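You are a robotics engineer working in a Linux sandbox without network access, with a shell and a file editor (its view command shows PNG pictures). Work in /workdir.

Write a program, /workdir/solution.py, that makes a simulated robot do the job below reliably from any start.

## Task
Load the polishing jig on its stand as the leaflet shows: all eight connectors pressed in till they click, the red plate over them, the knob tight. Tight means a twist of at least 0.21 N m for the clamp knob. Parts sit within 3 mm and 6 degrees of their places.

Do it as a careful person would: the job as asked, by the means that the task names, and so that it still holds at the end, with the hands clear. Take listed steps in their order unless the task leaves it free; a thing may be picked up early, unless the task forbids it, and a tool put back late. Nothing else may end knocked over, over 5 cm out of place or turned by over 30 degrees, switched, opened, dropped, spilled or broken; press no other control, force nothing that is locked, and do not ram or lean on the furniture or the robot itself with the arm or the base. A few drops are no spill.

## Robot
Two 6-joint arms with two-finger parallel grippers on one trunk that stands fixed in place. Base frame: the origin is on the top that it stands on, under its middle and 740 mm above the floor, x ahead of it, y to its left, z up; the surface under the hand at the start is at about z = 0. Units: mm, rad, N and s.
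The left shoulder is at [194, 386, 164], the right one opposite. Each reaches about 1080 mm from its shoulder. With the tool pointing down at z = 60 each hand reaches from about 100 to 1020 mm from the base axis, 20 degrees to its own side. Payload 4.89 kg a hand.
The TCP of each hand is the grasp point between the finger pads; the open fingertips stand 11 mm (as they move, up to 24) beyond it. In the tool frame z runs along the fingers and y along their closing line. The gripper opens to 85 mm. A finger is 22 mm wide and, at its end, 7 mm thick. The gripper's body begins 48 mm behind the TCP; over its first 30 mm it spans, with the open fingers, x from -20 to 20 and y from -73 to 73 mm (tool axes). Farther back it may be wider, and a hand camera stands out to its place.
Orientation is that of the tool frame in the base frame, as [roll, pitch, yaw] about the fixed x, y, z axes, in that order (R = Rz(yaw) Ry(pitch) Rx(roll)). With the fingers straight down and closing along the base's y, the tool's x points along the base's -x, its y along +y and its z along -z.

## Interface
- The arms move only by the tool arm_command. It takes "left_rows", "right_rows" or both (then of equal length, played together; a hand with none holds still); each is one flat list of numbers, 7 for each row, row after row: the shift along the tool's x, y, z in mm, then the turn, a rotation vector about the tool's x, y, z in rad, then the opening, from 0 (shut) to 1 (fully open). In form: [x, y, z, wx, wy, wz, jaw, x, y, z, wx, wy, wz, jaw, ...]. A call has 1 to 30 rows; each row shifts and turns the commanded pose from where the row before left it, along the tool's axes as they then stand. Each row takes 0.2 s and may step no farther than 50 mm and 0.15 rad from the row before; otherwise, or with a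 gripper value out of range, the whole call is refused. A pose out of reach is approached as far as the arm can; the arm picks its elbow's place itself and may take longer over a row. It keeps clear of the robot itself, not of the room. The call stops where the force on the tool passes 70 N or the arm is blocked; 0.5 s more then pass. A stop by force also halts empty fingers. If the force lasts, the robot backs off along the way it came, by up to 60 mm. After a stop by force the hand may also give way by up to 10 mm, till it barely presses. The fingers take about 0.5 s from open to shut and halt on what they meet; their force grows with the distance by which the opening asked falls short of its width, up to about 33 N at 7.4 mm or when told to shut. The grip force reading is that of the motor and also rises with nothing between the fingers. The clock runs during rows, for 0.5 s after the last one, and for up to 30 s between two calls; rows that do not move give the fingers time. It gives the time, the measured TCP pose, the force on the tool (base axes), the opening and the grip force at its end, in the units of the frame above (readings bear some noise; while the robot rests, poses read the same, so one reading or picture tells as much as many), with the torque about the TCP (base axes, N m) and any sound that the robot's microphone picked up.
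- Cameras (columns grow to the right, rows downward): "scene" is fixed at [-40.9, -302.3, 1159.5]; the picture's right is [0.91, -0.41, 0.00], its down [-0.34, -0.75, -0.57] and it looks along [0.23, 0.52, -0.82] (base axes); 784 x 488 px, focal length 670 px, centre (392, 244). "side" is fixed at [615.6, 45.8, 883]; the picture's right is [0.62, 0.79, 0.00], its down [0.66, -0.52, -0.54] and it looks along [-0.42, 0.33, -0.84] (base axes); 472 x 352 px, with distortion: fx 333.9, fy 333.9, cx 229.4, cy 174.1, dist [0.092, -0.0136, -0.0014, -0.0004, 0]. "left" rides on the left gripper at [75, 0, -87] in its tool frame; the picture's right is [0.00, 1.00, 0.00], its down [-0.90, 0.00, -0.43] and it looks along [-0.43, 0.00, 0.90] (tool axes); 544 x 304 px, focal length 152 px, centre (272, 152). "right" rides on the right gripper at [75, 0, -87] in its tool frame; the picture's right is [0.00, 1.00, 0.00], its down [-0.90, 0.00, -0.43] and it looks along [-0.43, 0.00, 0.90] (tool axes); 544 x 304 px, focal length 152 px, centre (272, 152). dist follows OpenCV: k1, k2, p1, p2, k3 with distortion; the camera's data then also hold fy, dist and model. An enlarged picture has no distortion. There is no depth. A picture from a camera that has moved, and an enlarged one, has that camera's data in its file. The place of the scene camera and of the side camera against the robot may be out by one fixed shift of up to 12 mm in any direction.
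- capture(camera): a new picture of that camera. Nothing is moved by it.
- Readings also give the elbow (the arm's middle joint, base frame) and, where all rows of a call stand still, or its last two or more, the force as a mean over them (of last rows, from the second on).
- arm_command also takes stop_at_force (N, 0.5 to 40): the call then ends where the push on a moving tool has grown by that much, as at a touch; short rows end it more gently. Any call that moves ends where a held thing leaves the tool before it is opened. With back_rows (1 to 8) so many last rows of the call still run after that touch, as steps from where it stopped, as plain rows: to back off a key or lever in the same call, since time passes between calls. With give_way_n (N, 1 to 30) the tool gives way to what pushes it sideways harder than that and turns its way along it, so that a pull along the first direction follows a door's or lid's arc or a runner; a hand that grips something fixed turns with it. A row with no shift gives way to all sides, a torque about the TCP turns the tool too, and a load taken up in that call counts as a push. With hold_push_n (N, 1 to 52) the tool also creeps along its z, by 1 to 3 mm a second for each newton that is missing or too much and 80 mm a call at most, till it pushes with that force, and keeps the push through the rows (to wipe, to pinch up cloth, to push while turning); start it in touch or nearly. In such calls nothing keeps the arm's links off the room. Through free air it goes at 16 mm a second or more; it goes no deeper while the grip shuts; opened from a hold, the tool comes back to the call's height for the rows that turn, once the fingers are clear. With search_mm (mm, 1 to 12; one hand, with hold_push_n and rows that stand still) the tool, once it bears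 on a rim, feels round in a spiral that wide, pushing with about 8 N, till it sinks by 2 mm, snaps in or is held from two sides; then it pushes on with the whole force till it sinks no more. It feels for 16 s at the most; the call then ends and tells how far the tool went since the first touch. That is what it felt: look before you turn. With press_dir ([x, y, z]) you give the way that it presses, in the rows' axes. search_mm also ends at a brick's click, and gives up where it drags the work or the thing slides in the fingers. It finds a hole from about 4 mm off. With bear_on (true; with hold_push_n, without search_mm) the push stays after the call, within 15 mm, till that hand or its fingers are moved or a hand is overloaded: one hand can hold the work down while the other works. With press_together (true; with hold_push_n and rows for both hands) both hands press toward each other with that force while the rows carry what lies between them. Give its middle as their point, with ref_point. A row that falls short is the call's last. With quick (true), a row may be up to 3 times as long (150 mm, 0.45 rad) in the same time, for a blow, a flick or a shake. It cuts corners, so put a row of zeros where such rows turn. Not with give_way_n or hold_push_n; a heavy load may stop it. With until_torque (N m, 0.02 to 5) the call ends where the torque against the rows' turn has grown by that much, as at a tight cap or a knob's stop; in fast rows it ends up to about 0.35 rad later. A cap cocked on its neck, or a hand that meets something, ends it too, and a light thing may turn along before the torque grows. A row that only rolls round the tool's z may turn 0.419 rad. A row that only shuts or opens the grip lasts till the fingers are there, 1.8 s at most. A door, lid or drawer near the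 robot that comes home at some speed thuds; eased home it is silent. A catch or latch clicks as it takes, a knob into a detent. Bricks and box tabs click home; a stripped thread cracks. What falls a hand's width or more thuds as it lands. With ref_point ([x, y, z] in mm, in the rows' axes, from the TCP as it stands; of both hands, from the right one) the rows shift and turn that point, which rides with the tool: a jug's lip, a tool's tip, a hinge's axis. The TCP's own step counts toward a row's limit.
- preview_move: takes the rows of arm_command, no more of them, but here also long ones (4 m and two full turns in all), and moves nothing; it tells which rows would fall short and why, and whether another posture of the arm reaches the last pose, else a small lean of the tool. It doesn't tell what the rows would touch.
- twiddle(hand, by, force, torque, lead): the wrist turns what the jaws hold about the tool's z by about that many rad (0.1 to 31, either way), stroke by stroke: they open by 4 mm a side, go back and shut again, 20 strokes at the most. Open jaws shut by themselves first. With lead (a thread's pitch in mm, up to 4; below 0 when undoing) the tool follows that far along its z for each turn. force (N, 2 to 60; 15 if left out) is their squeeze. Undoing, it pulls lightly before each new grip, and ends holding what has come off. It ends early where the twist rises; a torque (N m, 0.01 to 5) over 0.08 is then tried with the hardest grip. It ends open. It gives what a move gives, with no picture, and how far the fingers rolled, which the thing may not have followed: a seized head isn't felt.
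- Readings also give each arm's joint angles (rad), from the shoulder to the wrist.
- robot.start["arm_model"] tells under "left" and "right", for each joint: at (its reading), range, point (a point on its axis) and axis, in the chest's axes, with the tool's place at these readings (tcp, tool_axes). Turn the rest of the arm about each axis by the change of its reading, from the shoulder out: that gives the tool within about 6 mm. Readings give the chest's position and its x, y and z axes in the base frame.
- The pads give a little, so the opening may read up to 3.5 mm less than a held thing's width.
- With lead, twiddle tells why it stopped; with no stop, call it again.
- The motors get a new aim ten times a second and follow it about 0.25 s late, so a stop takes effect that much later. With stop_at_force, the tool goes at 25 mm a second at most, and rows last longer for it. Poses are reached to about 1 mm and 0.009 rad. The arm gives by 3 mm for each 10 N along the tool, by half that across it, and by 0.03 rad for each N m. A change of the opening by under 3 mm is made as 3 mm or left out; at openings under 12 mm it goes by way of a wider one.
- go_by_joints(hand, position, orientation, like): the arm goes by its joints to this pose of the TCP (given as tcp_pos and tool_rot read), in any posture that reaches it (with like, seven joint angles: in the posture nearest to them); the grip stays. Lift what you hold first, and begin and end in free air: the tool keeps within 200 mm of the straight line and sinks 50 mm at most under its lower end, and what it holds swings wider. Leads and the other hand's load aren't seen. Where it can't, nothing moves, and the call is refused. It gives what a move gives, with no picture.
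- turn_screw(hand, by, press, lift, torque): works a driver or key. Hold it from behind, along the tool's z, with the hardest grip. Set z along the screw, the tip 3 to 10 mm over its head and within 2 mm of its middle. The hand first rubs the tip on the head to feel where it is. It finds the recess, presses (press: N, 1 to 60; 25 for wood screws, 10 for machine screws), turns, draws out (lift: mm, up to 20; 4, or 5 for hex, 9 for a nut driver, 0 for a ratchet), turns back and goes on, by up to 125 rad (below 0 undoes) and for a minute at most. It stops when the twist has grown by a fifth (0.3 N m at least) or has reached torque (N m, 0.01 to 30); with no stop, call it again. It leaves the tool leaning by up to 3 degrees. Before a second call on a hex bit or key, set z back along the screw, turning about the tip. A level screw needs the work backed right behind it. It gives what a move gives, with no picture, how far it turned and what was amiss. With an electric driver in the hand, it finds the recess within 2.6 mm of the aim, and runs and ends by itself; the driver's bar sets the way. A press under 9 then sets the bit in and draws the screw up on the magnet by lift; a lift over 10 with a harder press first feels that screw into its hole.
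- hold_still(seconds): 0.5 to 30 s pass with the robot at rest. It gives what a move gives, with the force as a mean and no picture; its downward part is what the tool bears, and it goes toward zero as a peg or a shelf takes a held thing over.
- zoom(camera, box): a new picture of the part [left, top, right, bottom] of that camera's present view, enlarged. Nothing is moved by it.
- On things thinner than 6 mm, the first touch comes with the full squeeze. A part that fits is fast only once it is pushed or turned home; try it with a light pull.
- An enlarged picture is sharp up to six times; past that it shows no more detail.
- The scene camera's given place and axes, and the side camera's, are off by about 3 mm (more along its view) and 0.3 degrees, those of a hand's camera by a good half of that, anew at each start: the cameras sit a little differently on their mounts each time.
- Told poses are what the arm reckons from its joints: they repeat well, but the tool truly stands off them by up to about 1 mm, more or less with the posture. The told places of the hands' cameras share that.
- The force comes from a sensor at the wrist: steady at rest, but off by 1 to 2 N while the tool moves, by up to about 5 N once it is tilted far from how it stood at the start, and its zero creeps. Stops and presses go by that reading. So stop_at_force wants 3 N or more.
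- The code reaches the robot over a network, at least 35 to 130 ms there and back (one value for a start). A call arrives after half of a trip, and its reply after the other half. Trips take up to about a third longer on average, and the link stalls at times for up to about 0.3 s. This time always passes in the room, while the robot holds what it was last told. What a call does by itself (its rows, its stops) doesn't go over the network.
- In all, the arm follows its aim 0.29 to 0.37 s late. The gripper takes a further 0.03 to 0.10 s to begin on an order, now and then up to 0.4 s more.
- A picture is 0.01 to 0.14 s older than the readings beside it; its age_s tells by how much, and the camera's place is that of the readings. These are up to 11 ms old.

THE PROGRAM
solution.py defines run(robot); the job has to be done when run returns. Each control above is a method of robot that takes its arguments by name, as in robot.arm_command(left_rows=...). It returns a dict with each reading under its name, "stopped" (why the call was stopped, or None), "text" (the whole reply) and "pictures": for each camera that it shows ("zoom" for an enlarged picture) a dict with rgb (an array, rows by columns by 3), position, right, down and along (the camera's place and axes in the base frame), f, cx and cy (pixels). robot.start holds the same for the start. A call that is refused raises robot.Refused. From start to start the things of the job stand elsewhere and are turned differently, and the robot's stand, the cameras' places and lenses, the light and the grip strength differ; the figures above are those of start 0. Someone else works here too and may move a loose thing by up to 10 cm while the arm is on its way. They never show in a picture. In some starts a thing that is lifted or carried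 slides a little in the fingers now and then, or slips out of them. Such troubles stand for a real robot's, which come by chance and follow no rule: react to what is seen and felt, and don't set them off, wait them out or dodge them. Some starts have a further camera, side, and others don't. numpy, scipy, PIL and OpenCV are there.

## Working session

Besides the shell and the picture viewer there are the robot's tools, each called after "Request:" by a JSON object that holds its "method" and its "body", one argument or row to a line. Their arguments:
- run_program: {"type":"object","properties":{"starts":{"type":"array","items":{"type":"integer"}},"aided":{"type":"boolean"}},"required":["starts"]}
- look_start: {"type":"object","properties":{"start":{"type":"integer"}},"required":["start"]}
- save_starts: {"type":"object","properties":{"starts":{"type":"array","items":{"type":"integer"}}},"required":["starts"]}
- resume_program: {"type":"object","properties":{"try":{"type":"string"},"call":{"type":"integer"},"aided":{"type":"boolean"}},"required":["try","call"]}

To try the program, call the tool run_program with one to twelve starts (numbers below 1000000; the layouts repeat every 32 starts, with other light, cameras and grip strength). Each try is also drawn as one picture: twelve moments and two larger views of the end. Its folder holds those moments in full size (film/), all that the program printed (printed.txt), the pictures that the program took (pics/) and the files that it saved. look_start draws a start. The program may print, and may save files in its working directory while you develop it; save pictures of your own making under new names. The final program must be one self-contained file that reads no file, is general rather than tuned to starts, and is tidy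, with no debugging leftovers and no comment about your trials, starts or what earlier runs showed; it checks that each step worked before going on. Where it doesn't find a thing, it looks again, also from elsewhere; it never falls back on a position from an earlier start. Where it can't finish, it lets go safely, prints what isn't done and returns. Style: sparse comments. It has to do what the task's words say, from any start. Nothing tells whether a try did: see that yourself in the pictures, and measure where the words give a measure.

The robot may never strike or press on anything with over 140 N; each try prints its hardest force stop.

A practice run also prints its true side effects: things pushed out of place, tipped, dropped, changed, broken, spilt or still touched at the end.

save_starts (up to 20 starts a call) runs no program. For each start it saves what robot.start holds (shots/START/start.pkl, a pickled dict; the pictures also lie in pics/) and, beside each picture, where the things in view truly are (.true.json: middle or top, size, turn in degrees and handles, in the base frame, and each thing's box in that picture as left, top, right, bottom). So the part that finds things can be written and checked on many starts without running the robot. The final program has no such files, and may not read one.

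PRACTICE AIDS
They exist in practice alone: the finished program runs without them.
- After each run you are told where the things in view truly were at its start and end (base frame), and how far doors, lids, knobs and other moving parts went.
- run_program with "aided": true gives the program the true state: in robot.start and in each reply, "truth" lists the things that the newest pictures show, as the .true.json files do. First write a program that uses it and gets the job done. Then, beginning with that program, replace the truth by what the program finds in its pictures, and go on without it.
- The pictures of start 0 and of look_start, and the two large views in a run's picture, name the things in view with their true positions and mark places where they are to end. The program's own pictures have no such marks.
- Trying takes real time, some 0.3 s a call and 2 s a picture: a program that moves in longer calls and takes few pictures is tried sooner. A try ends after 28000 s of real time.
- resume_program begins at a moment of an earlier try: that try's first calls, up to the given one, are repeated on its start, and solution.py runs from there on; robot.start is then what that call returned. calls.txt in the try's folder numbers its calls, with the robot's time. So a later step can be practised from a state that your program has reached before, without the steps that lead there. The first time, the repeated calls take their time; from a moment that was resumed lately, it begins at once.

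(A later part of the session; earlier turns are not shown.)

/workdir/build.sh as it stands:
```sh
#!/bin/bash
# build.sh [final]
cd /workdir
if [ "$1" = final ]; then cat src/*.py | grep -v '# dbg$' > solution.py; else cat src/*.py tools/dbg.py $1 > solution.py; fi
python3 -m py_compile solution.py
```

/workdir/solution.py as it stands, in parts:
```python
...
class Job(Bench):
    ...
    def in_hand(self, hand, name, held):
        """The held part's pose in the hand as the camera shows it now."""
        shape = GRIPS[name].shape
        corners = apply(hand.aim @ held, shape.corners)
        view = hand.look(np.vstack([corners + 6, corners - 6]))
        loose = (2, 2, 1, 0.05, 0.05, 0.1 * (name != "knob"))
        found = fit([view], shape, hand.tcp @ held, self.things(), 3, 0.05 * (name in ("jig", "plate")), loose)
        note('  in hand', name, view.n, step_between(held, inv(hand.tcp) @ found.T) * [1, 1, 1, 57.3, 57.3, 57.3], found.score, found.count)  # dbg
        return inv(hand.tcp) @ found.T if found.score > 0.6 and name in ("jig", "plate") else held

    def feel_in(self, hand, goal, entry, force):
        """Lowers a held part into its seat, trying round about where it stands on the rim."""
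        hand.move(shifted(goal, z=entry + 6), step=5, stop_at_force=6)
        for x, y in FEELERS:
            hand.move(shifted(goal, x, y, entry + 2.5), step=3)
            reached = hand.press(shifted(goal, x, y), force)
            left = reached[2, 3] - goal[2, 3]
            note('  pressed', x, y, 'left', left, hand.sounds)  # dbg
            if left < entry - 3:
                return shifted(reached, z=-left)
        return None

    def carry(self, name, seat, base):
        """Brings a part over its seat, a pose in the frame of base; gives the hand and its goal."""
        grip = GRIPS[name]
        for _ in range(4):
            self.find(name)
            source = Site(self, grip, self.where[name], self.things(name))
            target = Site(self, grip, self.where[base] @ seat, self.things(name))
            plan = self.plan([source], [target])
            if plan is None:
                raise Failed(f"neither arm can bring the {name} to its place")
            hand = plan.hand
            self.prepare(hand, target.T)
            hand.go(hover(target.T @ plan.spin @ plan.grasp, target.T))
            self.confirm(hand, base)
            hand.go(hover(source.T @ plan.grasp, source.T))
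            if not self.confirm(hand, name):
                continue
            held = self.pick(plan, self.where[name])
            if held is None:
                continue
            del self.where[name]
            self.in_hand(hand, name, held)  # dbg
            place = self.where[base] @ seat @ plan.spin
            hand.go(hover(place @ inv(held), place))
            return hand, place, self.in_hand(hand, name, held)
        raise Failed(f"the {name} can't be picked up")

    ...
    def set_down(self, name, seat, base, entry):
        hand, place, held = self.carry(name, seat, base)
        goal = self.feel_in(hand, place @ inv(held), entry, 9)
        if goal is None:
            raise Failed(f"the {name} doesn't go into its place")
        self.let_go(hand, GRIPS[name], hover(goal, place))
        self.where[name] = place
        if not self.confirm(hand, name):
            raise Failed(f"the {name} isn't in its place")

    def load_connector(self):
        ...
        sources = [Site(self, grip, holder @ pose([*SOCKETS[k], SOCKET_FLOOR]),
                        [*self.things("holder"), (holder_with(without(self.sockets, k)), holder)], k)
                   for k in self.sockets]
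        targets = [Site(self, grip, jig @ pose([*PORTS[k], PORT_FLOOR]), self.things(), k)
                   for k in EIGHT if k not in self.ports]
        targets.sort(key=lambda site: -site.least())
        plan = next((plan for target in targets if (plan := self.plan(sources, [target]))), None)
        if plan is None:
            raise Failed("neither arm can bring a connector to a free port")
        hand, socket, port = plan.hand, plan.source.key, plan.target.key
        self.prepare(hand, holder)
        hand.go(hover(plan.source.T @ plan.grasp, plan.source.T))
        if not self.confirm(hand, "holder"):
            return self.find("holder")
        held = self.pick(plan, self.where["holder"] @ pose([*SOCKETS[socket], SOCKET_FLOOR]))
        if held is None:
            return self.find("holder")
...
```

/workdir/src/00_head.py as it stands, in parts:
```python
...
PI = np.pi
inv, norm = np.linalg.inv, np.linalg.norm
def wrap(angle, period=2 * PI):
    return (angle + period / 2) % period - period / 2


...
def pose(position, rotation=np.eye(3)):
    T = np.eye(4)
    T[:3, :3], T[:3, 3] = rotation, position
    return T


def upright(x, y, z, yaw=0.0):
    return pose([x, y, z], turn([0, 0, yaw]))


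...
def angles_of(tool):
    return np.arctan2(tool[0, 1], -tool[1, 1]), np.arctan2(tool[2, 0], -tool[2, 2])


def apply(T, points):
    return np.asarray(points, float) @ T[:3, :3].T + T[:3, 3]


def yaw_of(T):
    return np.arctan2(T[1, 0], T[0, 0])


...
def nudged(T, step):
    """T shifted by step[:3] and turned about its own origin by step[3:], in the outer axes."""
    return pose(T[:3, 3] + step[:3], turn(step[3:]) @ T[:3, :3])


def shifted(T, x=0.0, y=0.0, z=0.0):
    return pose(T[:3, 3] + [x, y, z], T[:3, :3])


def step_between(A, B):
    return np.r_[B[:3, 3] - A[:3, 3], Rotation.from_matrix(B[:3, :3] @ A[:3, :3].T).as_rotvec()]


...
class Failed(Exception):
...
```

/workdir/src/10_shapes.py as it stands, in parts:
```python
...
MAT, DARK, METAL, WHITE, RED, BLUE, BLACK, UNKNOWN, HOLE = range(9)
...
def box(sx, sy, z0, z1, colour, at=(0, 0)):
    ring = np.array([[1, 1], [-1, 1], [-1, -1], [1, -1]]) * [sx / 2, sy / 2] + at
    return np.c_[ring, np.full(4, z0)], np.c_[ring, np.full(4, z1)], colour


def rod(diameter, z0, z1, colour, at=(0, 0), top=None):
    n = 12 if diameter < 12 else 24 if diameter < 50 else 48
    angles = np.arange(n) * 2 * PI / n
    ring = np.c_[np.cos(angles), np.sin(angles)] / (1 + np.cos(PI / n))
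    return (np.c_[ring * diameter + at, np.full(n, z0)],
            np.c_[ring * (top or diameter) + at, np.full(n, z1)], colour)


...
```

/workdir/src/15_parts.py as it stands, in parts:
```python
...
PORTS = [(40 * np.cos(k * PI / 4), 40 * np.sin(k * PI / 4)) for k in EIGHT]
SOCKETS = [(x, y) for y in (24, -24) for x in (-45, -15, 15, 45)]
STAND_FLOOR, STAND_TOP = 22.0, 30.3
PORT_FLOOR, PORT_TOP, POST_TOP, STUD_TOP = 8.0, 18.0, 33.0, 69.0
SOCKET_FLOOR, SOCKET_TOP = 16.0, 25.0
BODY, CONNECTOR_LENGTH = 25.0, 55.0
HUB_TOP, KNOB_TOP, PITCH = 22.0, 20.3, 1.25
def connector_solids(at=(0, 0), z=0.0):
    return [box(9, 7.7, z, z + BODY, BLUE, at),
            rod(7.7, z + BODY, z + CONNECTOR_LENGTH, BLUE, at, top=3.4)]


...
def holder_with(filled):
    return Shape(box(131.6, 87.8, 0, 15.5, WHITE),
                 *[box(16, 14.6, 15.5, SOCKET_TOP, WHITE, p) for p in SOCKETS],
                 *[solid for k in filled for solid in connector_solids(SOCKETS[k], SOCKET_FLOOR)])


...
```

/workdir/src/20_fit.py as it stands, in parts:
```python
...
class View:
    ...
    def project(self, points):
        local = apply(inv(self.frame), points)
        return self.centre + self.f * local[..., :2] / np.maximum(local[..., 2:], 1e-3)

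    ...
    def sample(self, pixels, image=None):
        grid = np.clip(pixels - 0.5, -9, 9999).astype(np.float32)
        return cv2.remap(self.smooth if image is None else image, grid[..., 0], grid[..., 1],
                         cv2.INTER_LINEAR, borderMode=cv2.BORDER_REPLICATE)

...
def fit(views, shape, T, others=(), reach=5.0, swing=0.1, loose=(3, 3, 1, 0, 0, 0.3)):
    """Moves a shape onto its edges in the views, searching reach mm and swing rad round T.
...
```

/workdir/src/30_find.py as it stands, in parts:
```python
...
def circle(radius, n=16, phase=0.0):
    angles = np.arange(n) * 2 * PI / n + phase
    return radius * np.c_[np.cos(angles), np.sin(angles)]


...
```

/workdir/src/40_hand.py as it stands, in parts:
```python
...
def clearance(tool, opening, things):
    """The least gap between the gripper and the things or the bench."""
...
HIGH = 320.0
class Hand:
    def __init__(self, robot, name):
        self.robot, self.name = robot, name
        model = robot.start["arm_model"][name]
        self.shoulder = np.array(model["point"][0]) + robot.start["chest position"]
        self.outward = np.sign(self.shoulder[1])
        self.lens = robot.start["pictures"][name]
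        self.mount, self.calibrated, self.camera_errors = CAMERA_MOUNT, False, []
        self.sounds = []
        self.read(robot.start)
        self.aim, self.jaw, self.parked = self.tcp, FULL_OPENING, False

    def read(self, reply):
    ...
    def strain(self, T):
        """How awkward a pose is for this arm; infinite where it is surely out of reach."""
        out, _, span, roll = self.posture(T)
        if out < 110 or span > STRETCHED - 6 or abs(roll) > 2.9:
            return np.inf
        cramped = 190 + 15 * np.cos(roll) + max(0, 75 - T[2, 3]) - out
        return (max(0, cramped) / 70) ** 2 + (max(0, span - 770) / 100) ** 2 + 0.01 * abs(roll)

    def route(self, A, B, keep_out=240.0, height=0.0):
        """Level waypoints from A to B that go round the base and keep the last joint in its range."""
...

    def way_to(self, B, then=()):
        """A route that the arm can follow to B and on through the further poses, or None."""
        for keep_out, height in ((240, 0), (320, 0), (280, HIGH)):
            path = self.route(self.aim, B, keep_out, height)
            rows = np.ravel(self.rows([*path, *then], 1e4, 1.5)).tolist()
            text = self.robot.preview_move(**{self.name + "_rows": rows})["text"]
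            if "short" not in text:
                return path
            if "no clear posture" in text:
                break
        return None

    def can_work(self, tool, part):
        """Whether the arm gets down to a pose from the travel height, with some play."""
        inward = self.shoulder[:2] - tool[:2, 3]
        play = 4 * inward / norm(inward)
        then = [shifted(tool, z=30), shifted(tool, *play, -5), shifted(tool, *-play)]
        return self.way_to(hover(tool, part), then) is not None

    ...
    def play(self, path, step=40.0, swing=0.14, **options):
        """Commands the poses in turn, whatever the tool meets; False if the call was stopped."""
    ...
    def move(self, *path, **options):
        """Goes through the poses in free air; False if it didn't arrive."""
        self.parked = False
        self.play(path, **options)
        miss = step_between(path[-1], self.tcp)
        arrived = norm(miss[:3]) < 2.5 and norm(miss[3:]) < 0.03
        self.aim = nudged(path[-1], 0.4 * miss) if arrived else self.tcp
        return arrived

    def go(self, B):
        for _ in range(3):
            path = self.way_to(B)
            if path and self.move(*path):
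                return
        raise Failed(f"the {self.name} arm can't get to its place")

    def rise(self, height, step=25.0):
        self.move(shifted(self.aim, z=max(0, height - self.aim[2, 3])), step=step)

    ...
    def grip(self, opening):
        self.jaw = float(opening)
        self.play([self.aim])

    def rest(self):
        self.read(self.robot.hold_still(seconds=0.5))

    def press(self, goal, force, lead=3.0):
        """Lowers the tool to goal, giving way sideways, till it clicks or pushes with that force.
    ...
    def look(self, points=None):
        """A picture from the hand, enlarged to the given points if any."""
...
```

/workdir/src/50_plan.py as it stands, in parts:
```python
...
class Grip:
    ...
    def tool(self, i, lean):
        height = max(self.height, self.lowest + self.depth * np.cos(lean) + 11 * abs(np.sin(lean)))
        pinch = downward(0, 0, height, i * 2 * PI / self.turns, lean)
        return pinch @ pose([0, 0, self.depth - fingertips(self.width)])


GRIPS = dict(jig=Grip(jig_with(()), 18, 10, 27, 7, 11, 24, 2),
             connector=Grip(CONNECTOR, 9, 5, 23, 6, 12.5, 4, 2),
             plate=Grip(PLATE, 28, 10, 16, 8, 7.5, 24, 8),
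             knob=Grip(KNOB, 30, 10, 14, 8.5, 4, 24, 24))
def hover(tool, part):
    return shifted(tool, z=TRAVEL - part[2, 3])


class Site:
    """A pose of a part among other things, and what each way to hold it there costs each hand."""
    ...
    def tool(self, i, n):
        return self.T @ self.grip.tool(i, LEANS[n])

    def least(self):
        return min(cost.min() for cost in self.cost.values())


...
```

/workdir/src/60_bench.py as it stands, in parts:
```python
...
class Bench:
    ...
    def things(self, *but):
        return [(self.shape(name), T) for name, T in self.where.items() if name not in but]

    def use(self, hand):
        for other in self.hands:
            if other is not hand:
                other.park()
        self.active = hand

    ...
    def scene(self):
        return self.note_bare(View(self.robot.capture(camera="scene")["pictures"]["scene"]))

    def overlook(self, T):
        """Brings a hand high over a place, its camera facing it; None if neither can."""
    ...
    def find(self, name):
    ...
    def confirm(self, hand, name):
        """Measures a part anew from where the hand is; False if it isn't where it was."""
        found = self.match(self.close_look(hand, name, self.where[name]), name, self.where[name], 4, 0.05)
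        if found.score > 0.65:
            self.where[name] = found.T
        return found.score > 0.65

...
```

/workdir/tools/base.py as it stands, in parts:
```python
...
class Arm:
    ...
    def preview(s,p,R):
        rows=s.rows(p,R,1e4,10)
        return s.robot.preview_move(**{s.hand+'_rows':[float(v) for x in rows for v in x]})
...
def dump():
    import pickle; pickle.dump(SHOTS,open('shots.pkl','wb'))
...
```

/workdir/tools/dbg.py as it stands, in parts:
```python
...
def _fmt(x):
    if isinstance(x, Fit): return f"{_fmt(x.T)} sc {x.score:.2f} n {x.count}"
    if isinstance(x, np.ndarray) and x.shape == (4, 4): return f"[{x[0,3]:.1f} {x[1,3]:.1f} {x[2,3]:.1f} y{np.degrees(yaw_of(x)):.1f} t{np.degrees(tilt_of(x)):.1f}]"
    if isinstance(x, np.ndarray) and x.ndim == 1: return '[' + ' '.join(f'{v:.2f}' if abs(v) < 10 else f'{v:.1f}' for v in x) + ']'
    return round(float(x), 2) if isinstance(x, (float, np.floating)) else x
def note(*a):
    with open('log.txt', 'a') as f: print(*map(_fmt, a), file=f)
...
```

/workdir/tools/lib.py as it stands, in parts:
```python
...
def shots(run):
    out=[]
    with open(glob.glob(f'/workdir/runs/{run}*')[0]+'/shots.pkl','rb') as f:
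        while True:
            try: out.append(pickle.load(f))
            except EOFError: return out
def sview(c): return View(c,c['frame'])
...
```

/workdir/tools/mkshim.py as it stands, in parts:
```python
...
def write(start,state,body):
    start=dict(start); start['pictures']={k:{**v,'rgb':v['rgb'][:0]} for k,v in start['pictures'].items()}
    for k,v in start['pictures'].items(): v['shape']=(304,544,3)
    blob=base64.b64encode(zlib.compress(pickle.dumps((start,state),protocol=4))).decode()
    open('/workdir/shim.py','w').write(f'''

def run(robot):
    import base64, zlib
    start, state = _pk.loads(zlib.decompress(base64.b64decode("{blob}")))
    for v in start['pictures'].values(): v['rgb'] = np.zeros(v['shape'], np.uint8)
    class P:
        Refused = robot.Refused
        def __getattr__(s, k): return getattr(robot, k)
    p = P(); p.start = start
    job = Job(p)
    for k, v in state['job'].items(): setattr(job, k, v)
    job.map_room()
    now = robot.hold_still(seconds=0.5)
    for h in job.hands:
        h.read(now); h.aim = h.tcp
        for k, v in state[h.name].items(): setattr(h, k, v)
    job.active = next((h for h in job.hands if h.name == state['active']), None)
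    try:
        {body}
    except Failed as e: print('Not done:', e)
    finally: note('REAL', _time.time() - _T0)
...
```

```bash
cd /workdir && grep -v '^\. ' runs/014_start1/log.txt | cut -c1-170
```

```text
  match knob 1 [293.3 -188.7 0.0 y0.0 t0.0] sc 0.86 n 56
FOUND knob [293.3 -188.7 0.0 y0.0 t0.0]
PLAN right None 17 -> None 8 lean 0.0 cost 0.01 0.0
  match jig 2 [300.7 -79.3 23.2 y90.4 t0.0] sc 0.95 n 248
  match knob 3 [293.6 -188.9 0.0 y0.0 t0.0] sc 0.88 n 98
  gripped 30.1 [-0.0 0.0 28.4 y-105.0 t0.1]
  in hand knob 4 [-0.20 0.00 0.38 -0.23 1.48 -0.00] 0.92 61
  in hand knob 5 [-0.27 -0.07 -0.03 0.32 -2.40 -0.01] 0.83 89
  pressed 0.0 0.0 left -1.67 []
STROKE 0 0.9 [-0.16 -0.07 0.05] [-0.60 -0.40 -0.10]
STROKE 1 2.69 [-0.20 -0.07 0.03] [-0.50 0.20 -0.10]
STROKE 2 4.49 [-0.07 -0.14 0.04] [-1.20 -1.00 0.80]
STROKE 3 6.29 [-0.19 0.01 0.03] [-0.10 -0.60 0.80]
STROKE 4 8.08 [-0.12 -0.05 0.06] [-0.50 -0.60 0.20]
STROKE 5 9.88 [-0.12 -0.18 0.04] [-1.20 -0.70 0.80]
STROKE 6 11.67 [-0.14 -0.05 0.05] [-0.50 -0.50 0.20]
STROKE 7 13.47 [-0.22 0.13 0.04] [0.40 -0.80 0.30]
STROKE 8 15.26 [-0.07 -0.03 0.03] [-0.20 -1.00 0.20]
STROKE 9 17.06 [-0.13 -0.03 0.03] [-0.30 -0.80 0.20]
STROKE 10 18.86 [-0.17 -0.08 0.06] [-0.60 -0.30 0.10]
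STROKE 11 20.65 [-0.12 -0.04 0.06] [-0.40 -1.00 0.50]
STROKE 12 22.45 [-0.14 -0.07 0.04] [-0.60 -0.60 0.70]
STROKE 13 24.24 [-0.08 0.01 0.04] [-0.80 -1.40 2.90]
STROKE 14 26.04 [-0.16 0.01 0.04] [0.00 -0.50 0.60]
STROKE 15 27.84 [-0.14 -0.02 0.03] [-0.20 -0.60 0.40]
STROKE 16 29.64 [-0.06 0.02 0.03] [0.10 -1.10 0.70]
STROKE 17 31.43 [-0.08 0.01 0.04] [0.00 -1.10 0.60]
STROKE 18 33.23 [-0.08 -0.04 0.03] [-0.20 -1.00 0.80]
STROKE 19 35.03 [-0.10 0.04 0.04] [0.30 -0.70 0.60]
STROKE 20 36.83 [-0.10 0.01 0.04] [-0.20 -1.10 1.10]
! 898.4 r [300.6 -79.2 107.0] f [-0.60 -0.70 0.60] tq [0.11 -0.06 -0.08] w 29.5 {'stopped': 'row 7 (right hand): the torque grew by the amount asked; the commanded pose i
STROKE 21 37.6 [-0.10 -0.03 -0.09] [-0.60 -0.70 0.60]
CREEP 0.04 0.04 [-0.03 -0.09 0.16] [-0.69 -1.19 1.14] []
CREEP 0.08 0.07 [-0.03 -0.09 0.19] [-0.73 -1.38 1.09] []
CREEP 0.12 0.11 [0.07 0.09 0.19] [-0.43 -1.40 0.73] []
CREEP 0.16 0.15 [-0.07 0.05 0.17] [0.17 -0.50 1.26] []
CREEP 0.2 0.19 [-0.09 0.01 0.21] [-0.06 -0.29 0.82] []
CREEP 0.24 0.22 [-0.05 0.12 0.31] [-0.03 -0.61 0.83] []
CREEP 0.28 0.27 [-0.09 0.07 0.34] [0.25 -0.31 1.14] []
CREEP 0.32 0.3 [-0.01 0.08 0.31] [0.40 -0.37 0.75] []
CREEP 0.36 0.34 [0.06 -0.03 0.40] [0.31 -1.21 0.60] []
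CREEP 0.4 0.38 [-0.03 -0.06 0.49] [0.43 -1.08 1.01] []
CREEP 0.44 0.42 [-0.03 0.25 0.47] [0.84 -0.57 1.28] []
CREEP 0.48 0.46 [0.08 0.22 0.39] [0.84 -0.98 0.93] []
CREEP 0.52 0.5 [-0.08 0.08 0.54] [0.99 -0.98 0.58] []
CREEP 0.56 0.54 [0.07 0.12 0.49] [1.11 -0.93 0.88] []
CREEP 0.6 0.58 [0.16 0.11 0.68] [1.13 -1.34 1.11] []
CREEP 0.64 0.62 [0.03 0.05 0.53] [2.09 0.38 0.71] []
CREEP 0.68 0.66 [0.08 0.09 0.35] [0.13 -1.27 1.08] []
CREEP 0.72 0.7 [-0.07 -0.12 0.49] [0.37 -1.03 0.40] []
CREEP 0.76 0.74 [-0.10 -0.05 0.42] [0.93 -0.97 0.91] []
CREEP 0.8 0.78 [0.06 0.10 0.34] [0.65 -0.73 1.30] []
CREEP 0.84 0.82 [0.19 0.17 0.35] [0.82 -1.24 0.60] []
CREEP 0.88 0.87 [0.09 0.14 0.22] [0.81 -1.07 0.76] []
CREEP 0.92 0.91 [0.04 0.07 0.31] [0.75 -1.37 0.55] []
CREEP 0.96 0.95 [0.06 0.00 0.26] [0.11 -1.00 0.81] []
CREEP 1.0 0.99 [-0.04 0.00 0.20] [-0.09 -0.97 1.25] []
CREEP 1.04 1.03 [-0.02 -0.04 0.24] [0.35 -0.90 1.03] []
CREEP 1.08 1.06 [-0.11 -0.09 0.39] [3.02 -3.31 0.74] []
CREEP 1.12 1.1 [-0.01 -0.08 0.51] [2.90 -3.39 0.73] []
CREEP 1.16 1.14 [-0.12 -0.15 0.56] [2.10 -3.12 0.70] []
CREEP 1.2 1.18 [-0.24 -0.19 0.69] [2.38 -2.39 1.17] []
CREEP 1.24 1.22 [-0.09 -0.09 0.47] [2.09 -3.60 0.38] []
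CREEP 1.28 1.26 [0.03 0.05 0.45] [0.36 -1.56 0.51] []
CREEP 1.32 1.3 [-0.05 0.02 0.42] [0.57 -1.16 0.47] []
CREEP 1.36 1.34 [-0.01 0.10 0.29] [0.52 -0.88 0.58] []
CREEP 1.4 1.38 [0.01 -0.03 0.41] [-0.17 -0.98 0.52] []
CREEP 1.44 1.42 [0.01 0.14 0.29] [0.17 -1.21 0.89] []
CREEP 1.48 1.47 [-0.12 0.04 0.26] [0.13 -0.83 0.53] []
CREEP 1.52 1.51 [0.04 0.05 0.22] [-0.10 -0.79 0.42] []
CREEP 1.56 1.55 [-0.05 0.05 0.21] [0.14 -0.94 1.06] []
CREEP 1.6 1.59 [0.12 0.05 0.11] [0.45 -1.13 0.44] []
REAL 1130.66
```

```bash
cd /workdir && python3 - <<'E'
import sys; sys.path.insert(0,'tools')
from lib import *
from PIL import Image
S=shots('013')
ims=[]
for i in (15,23,39,43):
    im=S[i]['rgb']; print(im.shape,S[i]['f'])
    ims.append(cv2.resize(im[:,172:372],None,fx=2,fy=2,interpolation=cv2.INTER_CUBIC))
Image.fromarray(np.hstack(ims)).save('out/k.png')
E
```

```text
(304, 544, 3) 591.4
(304, 544, 3) 598.2
(304, 544, 3) 565.4
(304, 544, 3) 659.0
```

View /workdir/out/k.png

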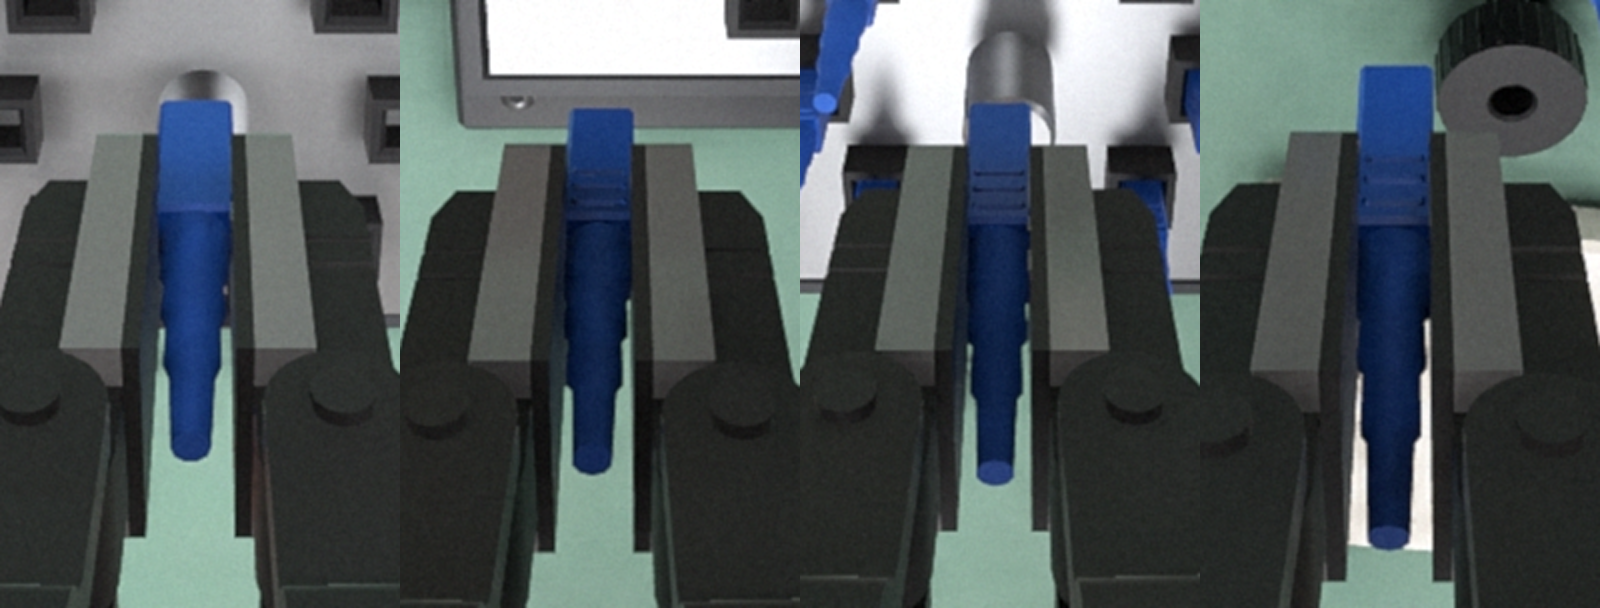

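```bash
cd /workdir && cat > tools/t_con.py <<'E'
import sys,re; sys.path.insert(0,'/workdir/tools')
from lib import *
from scipy.optimize import minimize
S=shots('013')
L=open('/workdir/runs/013_start1/log.txt').read().split('\n')
data=[];held=None
for l in L:
    if 'gripped' in l:
        m=re.search(r'\[(\S+) (\S+) (\S+) y(\S+) t(\S+)\]',l); g=[float(x) for x in m.groups()]
    if l.startswith('PLAN'): p=l.split(); i=int(p[3]); lean=float(p[8])
    if 'in hand connector' in l:
        n=int(l.split()[3]); H=inv(GRIPS['connector'].tool(i,lean)); H[:3,3]=g[:3]; data.append((n,H))
# direct: blue profile along the mid column
for n,H in data:
    c=S[n]; v=sview(c); T=c['tcp']@H
    z=np.arange(-6,62,.1)
    tool_x=c['tcp'][:3,0]; side=T[:3,:2]@(T[:3,:2].T@tool_x); side/=norm(side)
    half=4.5 if c['w']<8.3 else 3.85
    front=apply(T,np.c_[0*z,0*z,z])+side*half; axis=apply(T,np.c_[0*z,0*z,z])
    r,g,b=np.moveaxis(np.log(v.smooth+4),2,0); B=(b-r).astype(np.float32)
    f=v.sample(v.project(front)[None],B)[0]; a=v.sample(v.project(axis)[None],B)[0]
    def wid(zz):
        y=np.arange(-6,6,.05); P=apply(T,[[0,0,zz]])+y[:,None]*c['tcp'][:3,1]; s=v.sample(v.project(P)[None],v.smooth[...,2]-v.smooth[...,0])[0]; s=s>(s.max()+np.median(s[[0,1,-1,-2]]))/2; return round(s.sum()*.05,1)
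    print(n,c['w'],'bottom',round(z[(f>.6).argmax()],1),'tip',round(z[len(z)-1-(a[::-1]>.6).argmax()],1),[wid(zz) for zz in (30,33,36,39,42,45,48,51,54)])
E
python3 tools/t_con.py; python3 - <<'E'
import sys; sys.path.insert(0,'/workdir/tools')
from lib import *
from PIL import Image
S=shots('013')
Image.fromarray(np.vstack([cv2.resize(S[i]['rgb'],None,fx=2,fy=2,interpolation=cv2.INTER_CUBIC) for i in (12,46)])).save('/workdir/out/k.png')
E
```

```text
13 8.8 bottom 3.2 tip 57.0 [np.float64(6.8), np.float64(6.1), np.float64(5.9), np.float64(5.6), np.float64(5.1), np.float64(5.2), np.float64(4.0), np.float64(3.8), np.float64(3.5)]
15 8.8 bottom 2.5 tip 57.0 [np.float64(6.6), np.float64(6.3), np.float64(6.0), np.float64(5.6), np.float64(5.1), np.float64(5.1), np.float64(4.0), np.float64(3.8), np.float64(3.4)]
17 8.8 bottom 3.4 tip 57.4 [np.float64(7.4), np.float64(6.4), np.float64(6.0), np.float64(5.8), np.float64(5.2), np.float64(5.2), np.float64(4.1), np.float64(3.8), np.float64(3.6)]
19 8.8 bottom 2.9 tip 57.4 [np.float64(6.6), np.float64(6.3), np.float64(5.9), np.float64(5.6), np.float64(5.1), np.float64(5.1), np.float64(4.0), np.float64(3.8), np.float64(3.6)]
21 7.9 bottom 3.8 tip 57.7 [np.float64(6.1), np.float64(5.9), np.float64(5.6), np.float64(5.5), np.float64(5.0), np.float64(5.0), np.float64(3.7), np.float64(3.4), np.float64(3.1)]
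23 7.9 bottom 3.5 tip 57.2 [np.float64(6.4), np.float64(6.3), np.float64(5.6), np.float64(5.3), np.float64(4.9), np.float64(5.1), np.float64(3.8), np.float64(3.6), np.float64(3.2)]
25 7.9 bottom 3.1 tip 56.8 [np.float64(6.1), np.float64(6.0), np.float64(5.7), np.float64(5.4), np.float64(5.2), np.float64(5.1), np.float64(3.9), np.float64(3.4), np.float64(3.1)]
27 7.9 bottom 2.8 tip 56.7 [np.float64(6.1), np.float64(5.9), np.float64(5.8), np.float64(5.4), np.float64(5.1), np.float64(4.8), np.float64(3.7), np.float64(3.6), np.float64(3.2)]
29 7.9 bottom 2.9 tip 56.8 [np.float64(6.0), np.float64(5.8), np.float64(5.6), np.float64(5.4), np.float64(5.2), np.float64(5.1), np.float64(4.0), np.float64(3.6), np.float64(3.3)]
31 7.9 bottom 2.3 tip 56.7 [np.float64(6.2), np.float64(5.9), np.float64(5.7), np.float64(5.5), np.float64(5.0), np.float64(5.0), np.float64(3.8), np.float64(3.6), np.float64(3.3)]
33 7.9 bottom -6.0 tip 55.9 [np.float64(6.5), np.float64(6.2), np.float64(6.2), np.float64(5.2), np.float64(5.3), np.float64(4.6), np.float64(3.9), np.float64(3.6), np.float64(3.5)]
35 7.9 bottom 0.7 tip 55.7 [np.float64(6.1), np.float64(6.0), np.float64(5.9), np.float64(5.1), np.float64(5.1), np.float64(4.6), np.float64(3.6), np.float64(3.4), np.float64(3.4)]
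37 7.9 bottom -6.0 tip 56.9 [np.float64(6.6), np.float64(6.2), np.float64(6.0), np.float64(5.8), np.float64(5.1), np.float64(5.1), np.float64(4.0), np.float64(3.7), np.float64(3.3)]
39 7.9 bottom 3.4 tip 56.8 [np.float64(6.4), np.float64(6.2), np.float64(6.1), np.float64(6.1), np.float64(5.0), np.float64(5.0), np.float64(3.8), np.float64(3.5), np.float64(3.2)]
41 7.9 bottom 3.3 tip 56.7 [np.float64(6.6), np.float64(6.2), np.float64(5.7), np.float64(5.6), np.float64(5.0), np.float64(5.0), np.float64(4.0), np.float64(3.7), np.float64(3.4)]
43 7.9 bottom 3.1 tip 56.7 [np.float64(6.1), np.float64(5.8), np.float64(5.6), np.float64(5.6), np.float64(4.6), np.float64(4.6), np.float64(3.4), np.float64(3.2), np.float64(2.8)]
```

View /workdir/out/k.png

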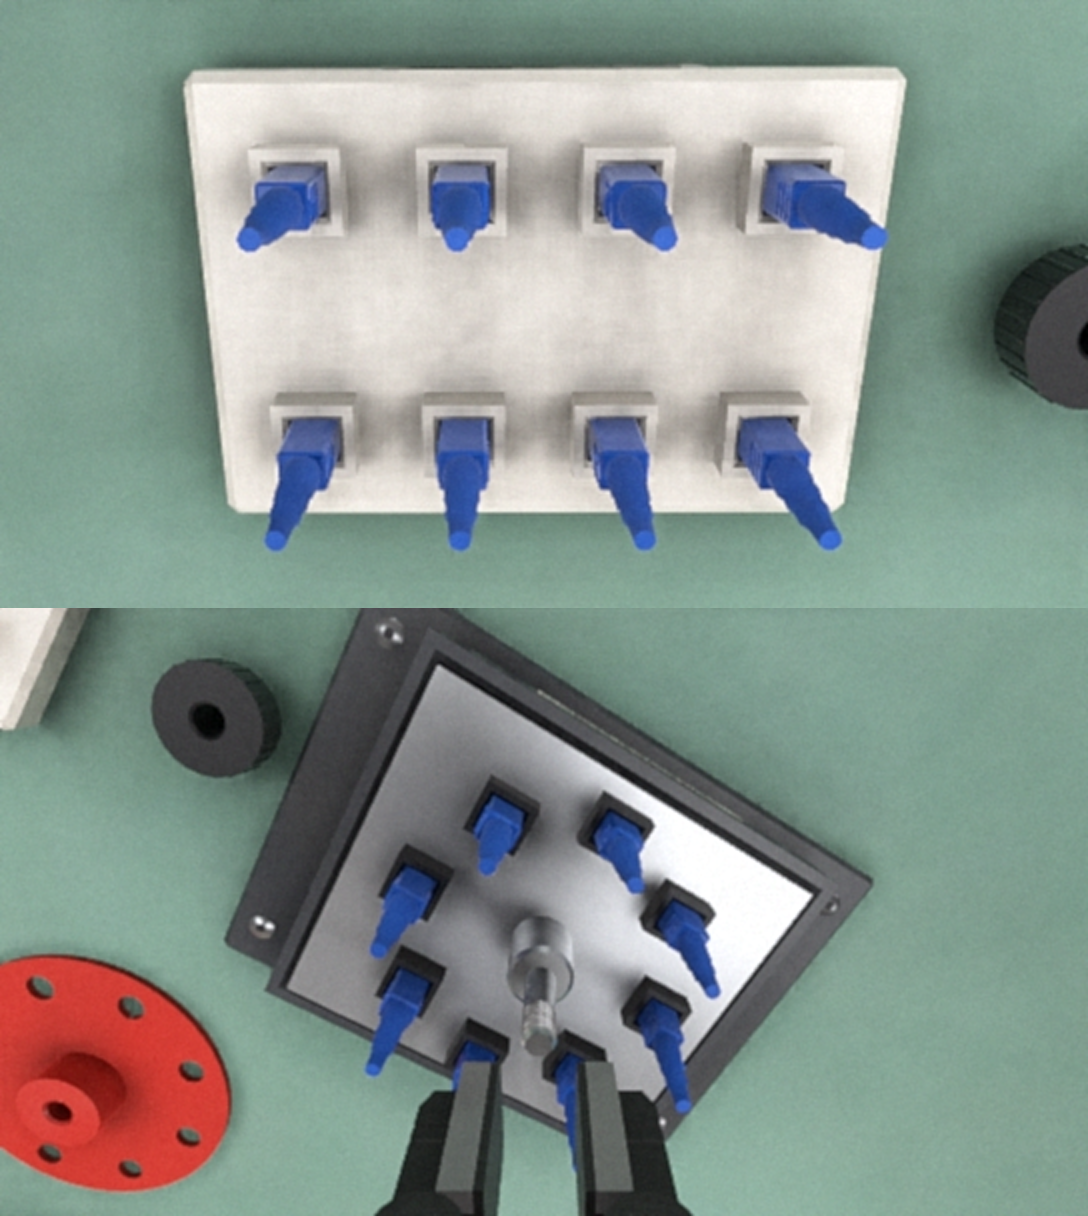

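```bash
cd /workdir && python3 - <<'E'
p='src/15_parts.py'; s=open(p).read()
s=s.replace("""box(9, 7.7, z, z + BODY, BLUE, at),
            rod(7.7, z + BODY, z + CONNECTOR_LENGTH, BLUE, at, top=3.4)]""","""box(9, 7.7, z + FERRULE, z + BODY, BLUE, at),
            rod(7.1, z + BODY, z + CONNECTOR_LENGTH, BLUE, at, top=3.5)]""").replace("BODY, CONNECTOR_LENGTH = 25.0, 55.0","FERRULE, BODY, CONNECTOR_LENGTH = 2.8, 25.0, 55.0")
open(p,'w').write(s)

p='src/00_head.py'; s=open(p).read()
s+='''

class Setback(Failed):
    """Something went wrong that another try may mend."""
'''
open(p,'w').write(s)

p='src/40_hand.py'; s=open(p).read()
s=s.replace("        self.sounds = []\n        self.read(robot.start)","        self.sounds, self.holding = [], None\n        self.read(robot.start)")
s=s.replace('''        self.aim = nudged(path[-1], 0.4 * miss) if arrived else self.tcp
        return arrived
''','''        self.aim = nudged(path[-1], 0.4 * miss) if arrived else self.tcp
        self.check_hold()
        return arrived

    def check_hold(self):
        if self.holding and self.opening < self.holding - 4:
            self.holding = None
            raise Setback("it slipped out of the fingers")
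''')
s=s.replace('''        self.jaw = float(opening)
''','''        self.jaw, self.holding = float(opening), None
''')
s=s.replace('''            if "no clear posture" in text:''','''            note('    preview', self.name, B, text[:230])  # dbg
            if "no clear posture" in text:''')
open(p,'w').write(s)
E
cat > src/70_job.py <<'E'


# ---------------------------------------------------------------- the job

FEELERS = np.vstack([[0, 0], circle(0.9, 6), circle(1.8, 10, 0.3)])
KNOB_ENTRY, THREAD = 7.0, 7.2
TIGHT_ENOUGH, TIGHT = 0.26, 0.35


class Job(Bench):
    def pick(self, plan, T):
        """Takes the part at T up to the travel height; gives its pose in the hand."""
        hand, grip = plan.hand, plan.source.grip
        tool = T @ plan.grasp
        hand.grip(grip.width + grip.slack + 2)
        hand.move(hover(tool, T))
        if not (hand.move(shifted(tool, z=4), step=5, stop_at_force=8) and hand.move(tool)):
            raise Setback("the fingers met something on the way down")
        hand.grip(0)
        hand.rest()
        held = inv(hand.tcp) @ T
        held[1, 3] = 0
        note('  gripped', hand.opening, held)  # dbg
        if abs(hand.opening - grip.width + 0.5) > 2:
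            self.let_go(hand, grip)
            raise Setback("the fingers missed it")
        hand.aim, hand.holding = hand.tcp, hand.opening
        hand.move(shifted(hand.aim, z=12), step=4)
        hand.move(hover(tool, T), step=20)
        return held

    def let_go(self, hand, grip):
        hand.grip(grip.width + grip.slack)
        hand.move(shifted(hand.aim, z=25), step=8)
        hand.rise(150)

    def in_hand(self, hand, name, held):
        """The held part's pose in the hand as the camera shows it now."""
        shape = GRIPS[name].shape
        corners = apply(hand.aim @ held, shape.corners)
        view = hand.look(np.vstack([corners + 6, corners - 6]))
        hand.check_hold()
        loose = (2, 2, 1, 0.05, 0.05, 0.1 * (name != "knob"))
        if name in ("connector", "knob"): loose = (2, 2, .5, .02, .02, 0)  # dbg
        found = fit([view], shape, hand.tcp @ held, self.things(), 3, 0.05 * (name in ("jig", "plate")), loose)
        note('  in hand', name, view.n, step_between(held, inv(hand.tcp) @ found.T) * [1, 1, 1, 57.3, 57.3, 57.3], found.score, found.count, 'true', true_held(hand, name, held))  # dbg
        return inv(hand.tcp) @ found.T if found.score > 0.6 else held

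    def feel_in(self, hand, goal, entry, force):
        """Lowers a held part into its seat, trying round about where it stands on the rim."""
        hand.move(shifted(goal, z=entry + 6), step=5, stop_at_force=6)
        for x, y in FEELERS:
            hand.move(shifted(goal, x, y, entry + 2.5), step=3)
            reached = hand.press(shifted(goal, x, y), force)
            note('  pressed', x, y, 'left', step_between(goal, reached)[:3], hand.sounds)  # dbg
            if reached[2, 3] < goal[2, 3] + entry - 3:
                return reached
        raise Failed("it doesn't go into its place")

    def carry(self, name, seat, base):
        """Brings a part over its seat, a pose in the frame of base; gives the hand and its goal."""
        grip = GRIPS[name]
        self.find(name)
        source = Site(self, grip, self.where[name], self.things(name))
        target = Site(self, grip, self.where[base] @ seat, self.things(name))
        plan = self.plan([source], [target])
        if plan is None:
            raise Failed(f"neither arm can bring the {name} to its place")
        hand = plan.hand
        self.prepare(hand, target.T)
        hand.go(hover(target.T @ plan.spin @ plan.grasp, target.T))
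        self.confirm(hand, base)
        hand.go(hover(source.T @ plan.grasp, source.T))
        if not self.confirm(hand, name):
            raise Setback(f"the {name} has moved")
        held = self.pick(plan, self.where[name])
        del self.where[name]
        self.in_hand(hand, name, held)  # dbg
        place = self.where[base] @ seat @ plan.spin
        hand.go(hover(place @ inv(held), place))
        return hand, place, self.in_hand(hand, name, held)

    def prepare(self, hand, near):
        if not hand.calibrated:
            self.overlook(near)

    def set_down(self, name, seat, base, entry):
        hand, place, held = self.carry(name, seat, base)
        self.feel_in(hand, place @ inv(held), entry, 9)
        self.let_go(hand, GRIPS[name])
        self.where[name] = place
        if not self.confirm(hand, name):
            raise Failed(f"the {name} isn't in its place")

    def load_jig(self):
        self.set_down("jig", pose([0, 0, STAND_FLOOR]), "stand", STAND_TOP - STAND_FLOOR)

    def load_plate(self):
        self.set_down("plate", pose([0, 0, POST_TOP]), "jig", STUD_TOP - POST_TOP)

    def load_connector(self):
        if "holder" not in self.where:
            self.find("holder")
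        grip, holder, jig = GRIPS["connector"], self.where["holder"], self.where["jig"]
        sources = [Site(self, grip, holder @ pose([*SOCKETS[k], SOCKET_FLOOR]),
                        [*self.things("holder"), (holder_with(without(self.sockets, k)), holder)], k)
                   for k in self.sockets]
        targets = [Site(self, grip, jig @ pose([*PORTS[k], PORT_FLOOR]), self.things(), k)
                   for k in EIGHT if k not in self.ports]
        targets.sort(key=lambda site: -site.least())
        plan = next((plan for target in targets if (plan := self.plan(sources, [target]))), None)
        if plan is None:
            raise Failed("neither arm can bring a connector to a free port")
        hand, socket, port = plan.hand, plan.source.key, plan.target.key
        self.prepare(hand, holder)
        hand.go(hover(plan.source.T @ plan.grasp, plan.source.T))
        if not self.confirm(hand, "holder"):
            self.find("holder")
            raise Setback("the holder has moved")
        held = self.pick(plan, self.where["holder"] @ pose([*SOCKETS[socket], SOCKET_FLOOR]))
        self.sockets = without(self.sockets, socket)
        self.in_hand(hand, "connector", held)  # dbg
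        seat = pose([*PORTS[port], PORT_FLOOR]) @ plan.spin
        hand.go(hover(jig @ seat @ inv(held), jig @ seat))
        self.confirm(hand, "jig")
        held = self.in_hand(hand, "connector", held)
        goal = self.where["jig"] @ seat @ inv(held)
        reached = self.feel_in(hand, goal, PORT_TOP - PORT_FLOOR, 14)
        if "snap" not in hand.sounds:
            reached = hand.press(shifted(reached, z=goal[2, 3] - reached[2, 3]), 45)
            note('  pressed on', step_between(goal, reached)[:3], hand.sounds)  # dbg
        if "snap" not in hand.sounds:
            raise Failed("a connector doesn't click")
        self.let_go(hand, grip)
        self.ports = tuple(sorted({*self.ports, port}))

    def load_knob(self):
        hand, place, held = self.carry("knob", pose([0, 0, STUD_TOP - KNOB_ENTRY]), "jig")
        start = self.feel_in(hand, place @ inv(held), KNOB_ENTRY, 5)
        self.tighten(hand, start, pose((start @ held)[:3, 3]))
        self.let_go(hand, GRIPS["knob"])

    def stroke_range(self, hand, at):
        """The widest span of turns about the stud, from and to, that the arm can make."""
        def free(angle):
            tool = at(angle, -THREAD)
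            return hand.strain(tool) < hand.strain(at(0)) + 0.6 and clearance(tool, 39, self.things()) > 0.5

        steps = 0.15 * np.arange(1, 20)
        back, on = (np.cumprod([free(side * a) for a in steps]).sum() for side in (-1, 1))
        while back + on >= 2:
            if back + on <= 20:
                for side, count in ((-1, back), (1, on)):
                    pass
                path = [at(a, -THREAD) for a in 0.15 * np.r_[0:on + 1, on:-back - 1:-1]]
                if hand.can_follow(path):
                    return -0.15 * back, 0.15 * on
            back, on = (back - 1, on) if back > on else (back, on - 1)
        raise Failed("the arm has no room to turn the knob")

    def tighten(self, hand, start, axis):
        def at(angle, z=0.0):
            return axis @ upright(0, 0, z, -angle) @ inv(axis) @ start

        def arc(a, b):
            return [at(angle, sunk) for angle in np.linspace(a, b, int(abs(b - a) / 0.14) + 2)[1:]]

        def angle_now():
            return middle + wrap(angles_of(start)[0] - angles_of(hand.tcp)[0] - middle)

        def twist():
            return np.mean([hand.rest() or hand.torque[2] + np.cross(hand.tcp[:3, 3] - axis[:3, 3], hand.force)[2] / 1000
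                            for _ in range(3)])

        first, last = self.stroke_range(hand, at)
        note('  strokes', first, last)  # dbg
        middle, turned, sunk, angle = (first + last) / 2, 0.0, 0.0, 0.0
        for _ in range(150):
            free = hand.play(arc(angle, last), swing=0.145, until_torque=0.12) if last - angle > 0.1 else True
            turned += angle_now() - angle
            sunk = -min(THREAD, PITCH * turned / (2 * PI))
            hand.grip(39)
            hand.move(*arc(angle_now(), first), swing=0.145)
            angle = first
            if free:
                if turned > 2 * PI * (THREAD / PITCH + 4):
                    raise Failed("the knob doesn't get tight")
                hand.grip(0)
                continue
            zero = twist()
            hand.grip(0)
            best = 0.0
            while best < TIGHT and angle < min(last, first + 1.0):
                angle += 0.07
                hand.play([at(angle, sunk)])
                best = max(best, twist() - zero)
                note('  twist', turned, angle - first, best, hand.torque, hand.force)  # dbg
            turned += angle - first
            if best >= TIGHT_ENOUGH:
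                return
        raise Failed("the knob doesn't get tight")

    def attempt(self, step):
        for _ in range(5):
            try:
                checkpoint(self, step.__name__)  # dbg
                return step()
            except Setback as setback:
                reason = setback
                note('SETBACK', step.__name__, str(reason))  # dbg
                self.active.rise(200)
                if 'slipped' in str(reason): slipped(self, step)  # dbg
        raise reason

    def work(self):
        for hand in self.hands:
            hand.rise(HIGH)
        self.use(None)
        self.find("stand")
        for step in (self.load_jig, *[self.load_connector] * 8, self.load_plate, self.load_knob):
            self.attempt(step)


def without(keys, key):
    return tuple(k for k in keys if k != key)


def run(robot):
    job = Job(robot)
    try:
        job.work()
    except Failed as reason:
        print("Not done:", reason)
E
python3 - <<'E'
p='/workdir/src/70_job.py'; s=open(p).read()
s=s.replace('''                for side, count in ((-1, back), (1, on)):
                    pass
''','')
open(p,'w').write(s)
p='/workdir/src/40_hand.py'; s=open(p).read()
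a=s.index("    def way_to("); b=s.index("    def can_work")
s=s[:a]+'''    def preview(self, path):
        rows = np.ravel(self.rows(path, 1e4, 1.5)).tolist()
        return self.robot.preview_move(**{self.name + "_rows": rows})["text"]

    def can_follow(self, path):
        return "short" not in self.preview(path)

    def way_to(self, B, then=()):
        """A route that the arm can follow to B and on through the further poses, or None."""
        for keep_out, height in ((240, 0), (320, 0), (280, HIGH)):
            path = self.route(self.aim, B, keep_out, height)
            text = self.preview([*path, *then])
            if "short" not in text:
                return path
            note('    preview', self.name, B, len(path), text[:260])  # dbg
            if "no clear posture" in text:
                break
        return None

'''+s[b:]
open(p,'w').write(s)
p='/workdir/src/70_job.py'; s=open(p).read()
s=s.replace("for a in 0.15 * np.r_[0:on + 1, on:-back - 1:-1]]","for a in 0.15 * np.r_[np.linspace(0, on, 9), np.linspace(on, -back, 15)]]")
open(p,'w').write(s)
E
cat >> tools/dbg.py <<'E'
TRUTH = [[]]
_TN = dict(jig='eight-port jig', plate='hold-down plate', knob='clamp knob', connector='unpolished connector')
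_MID = dict(jig=34.5, plate=11, knob=10, connector=27.5)
class _Spy:
    def __init__(s, r): s.r = r; s.start = r.start; s.Refused = r.Refused
    def __getattr__(s, k):
        f = getattr(s.r, k)
        def g(**kw):
            out = f(**kw)
            if k in ('zoom', 'capture') and 'truth' in out: TRUTH[0] = out['truth']
            return out
        return g
def true_held(hand, name, held):
    L = TRUTH[0]['things'] if isinstance(TRUTH[0], dict) else TRUTH[0]
    p = apply(hand.tcp @ held, [0, 0, _MID[name]])
    L = [t for t in L if t['name'] == _TN[name]]
    if not L: return ''
    t = min(L, key=lambda t: norm(t['centre'] - p))
    return f"{_fmt((t['centre'] - p) @ hand.tcp[:3, :3])} yaw {wrap(t['yaw'] - np.degrees(yaw_of(hand.tcp @ held)), 180):.0f} tilt {t.get('tilt')}"
def checkpoint(job, label):
    t = max(h.time for h in job.hands)
    note('STEP', label, t)
    st = dict(job={k: v for k, v in vars(job).items() if k not in ('robot', 'hands', 'active', 'room')}, active=job.active and job.active.name, time=t, label=label)
    for h in job.hands: st[h.name] = {k: getattr(h, k) for k in ('mount', 'calibrated', 'camera_errors', 'jaw', 'parked', 'holding', 'aim')}
    start = {**job.robot.start, 'pictures': {k: {**v, 'rgb': v['rgb'][:0]} for k, v in job.robot.start['pictures'].items()}}
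    with open('states.pkl', 'ab') as f: _pk.dump((start, st), f)
def slipped(job, step):
    h = job.active; h.grip(85); h.look(); h.rise(300); h.look(); job.scene()
    note('TRUTH', [(t['name'][-9:], t['centre'], t['yaw'], t.get('tilt')) for t in (TRUTH[0]['things'] if isinstance(TRUTH[0], dict) else TRUTH[0])])
    checkpoint(job, 'slipped')
    if step.__name__ == 'load_connector': raise Failed('connector slipped')
_run2 = run
def run(robot): _run2(_Spy(robot))
E
./build.sh
```

```text
(no output)
```

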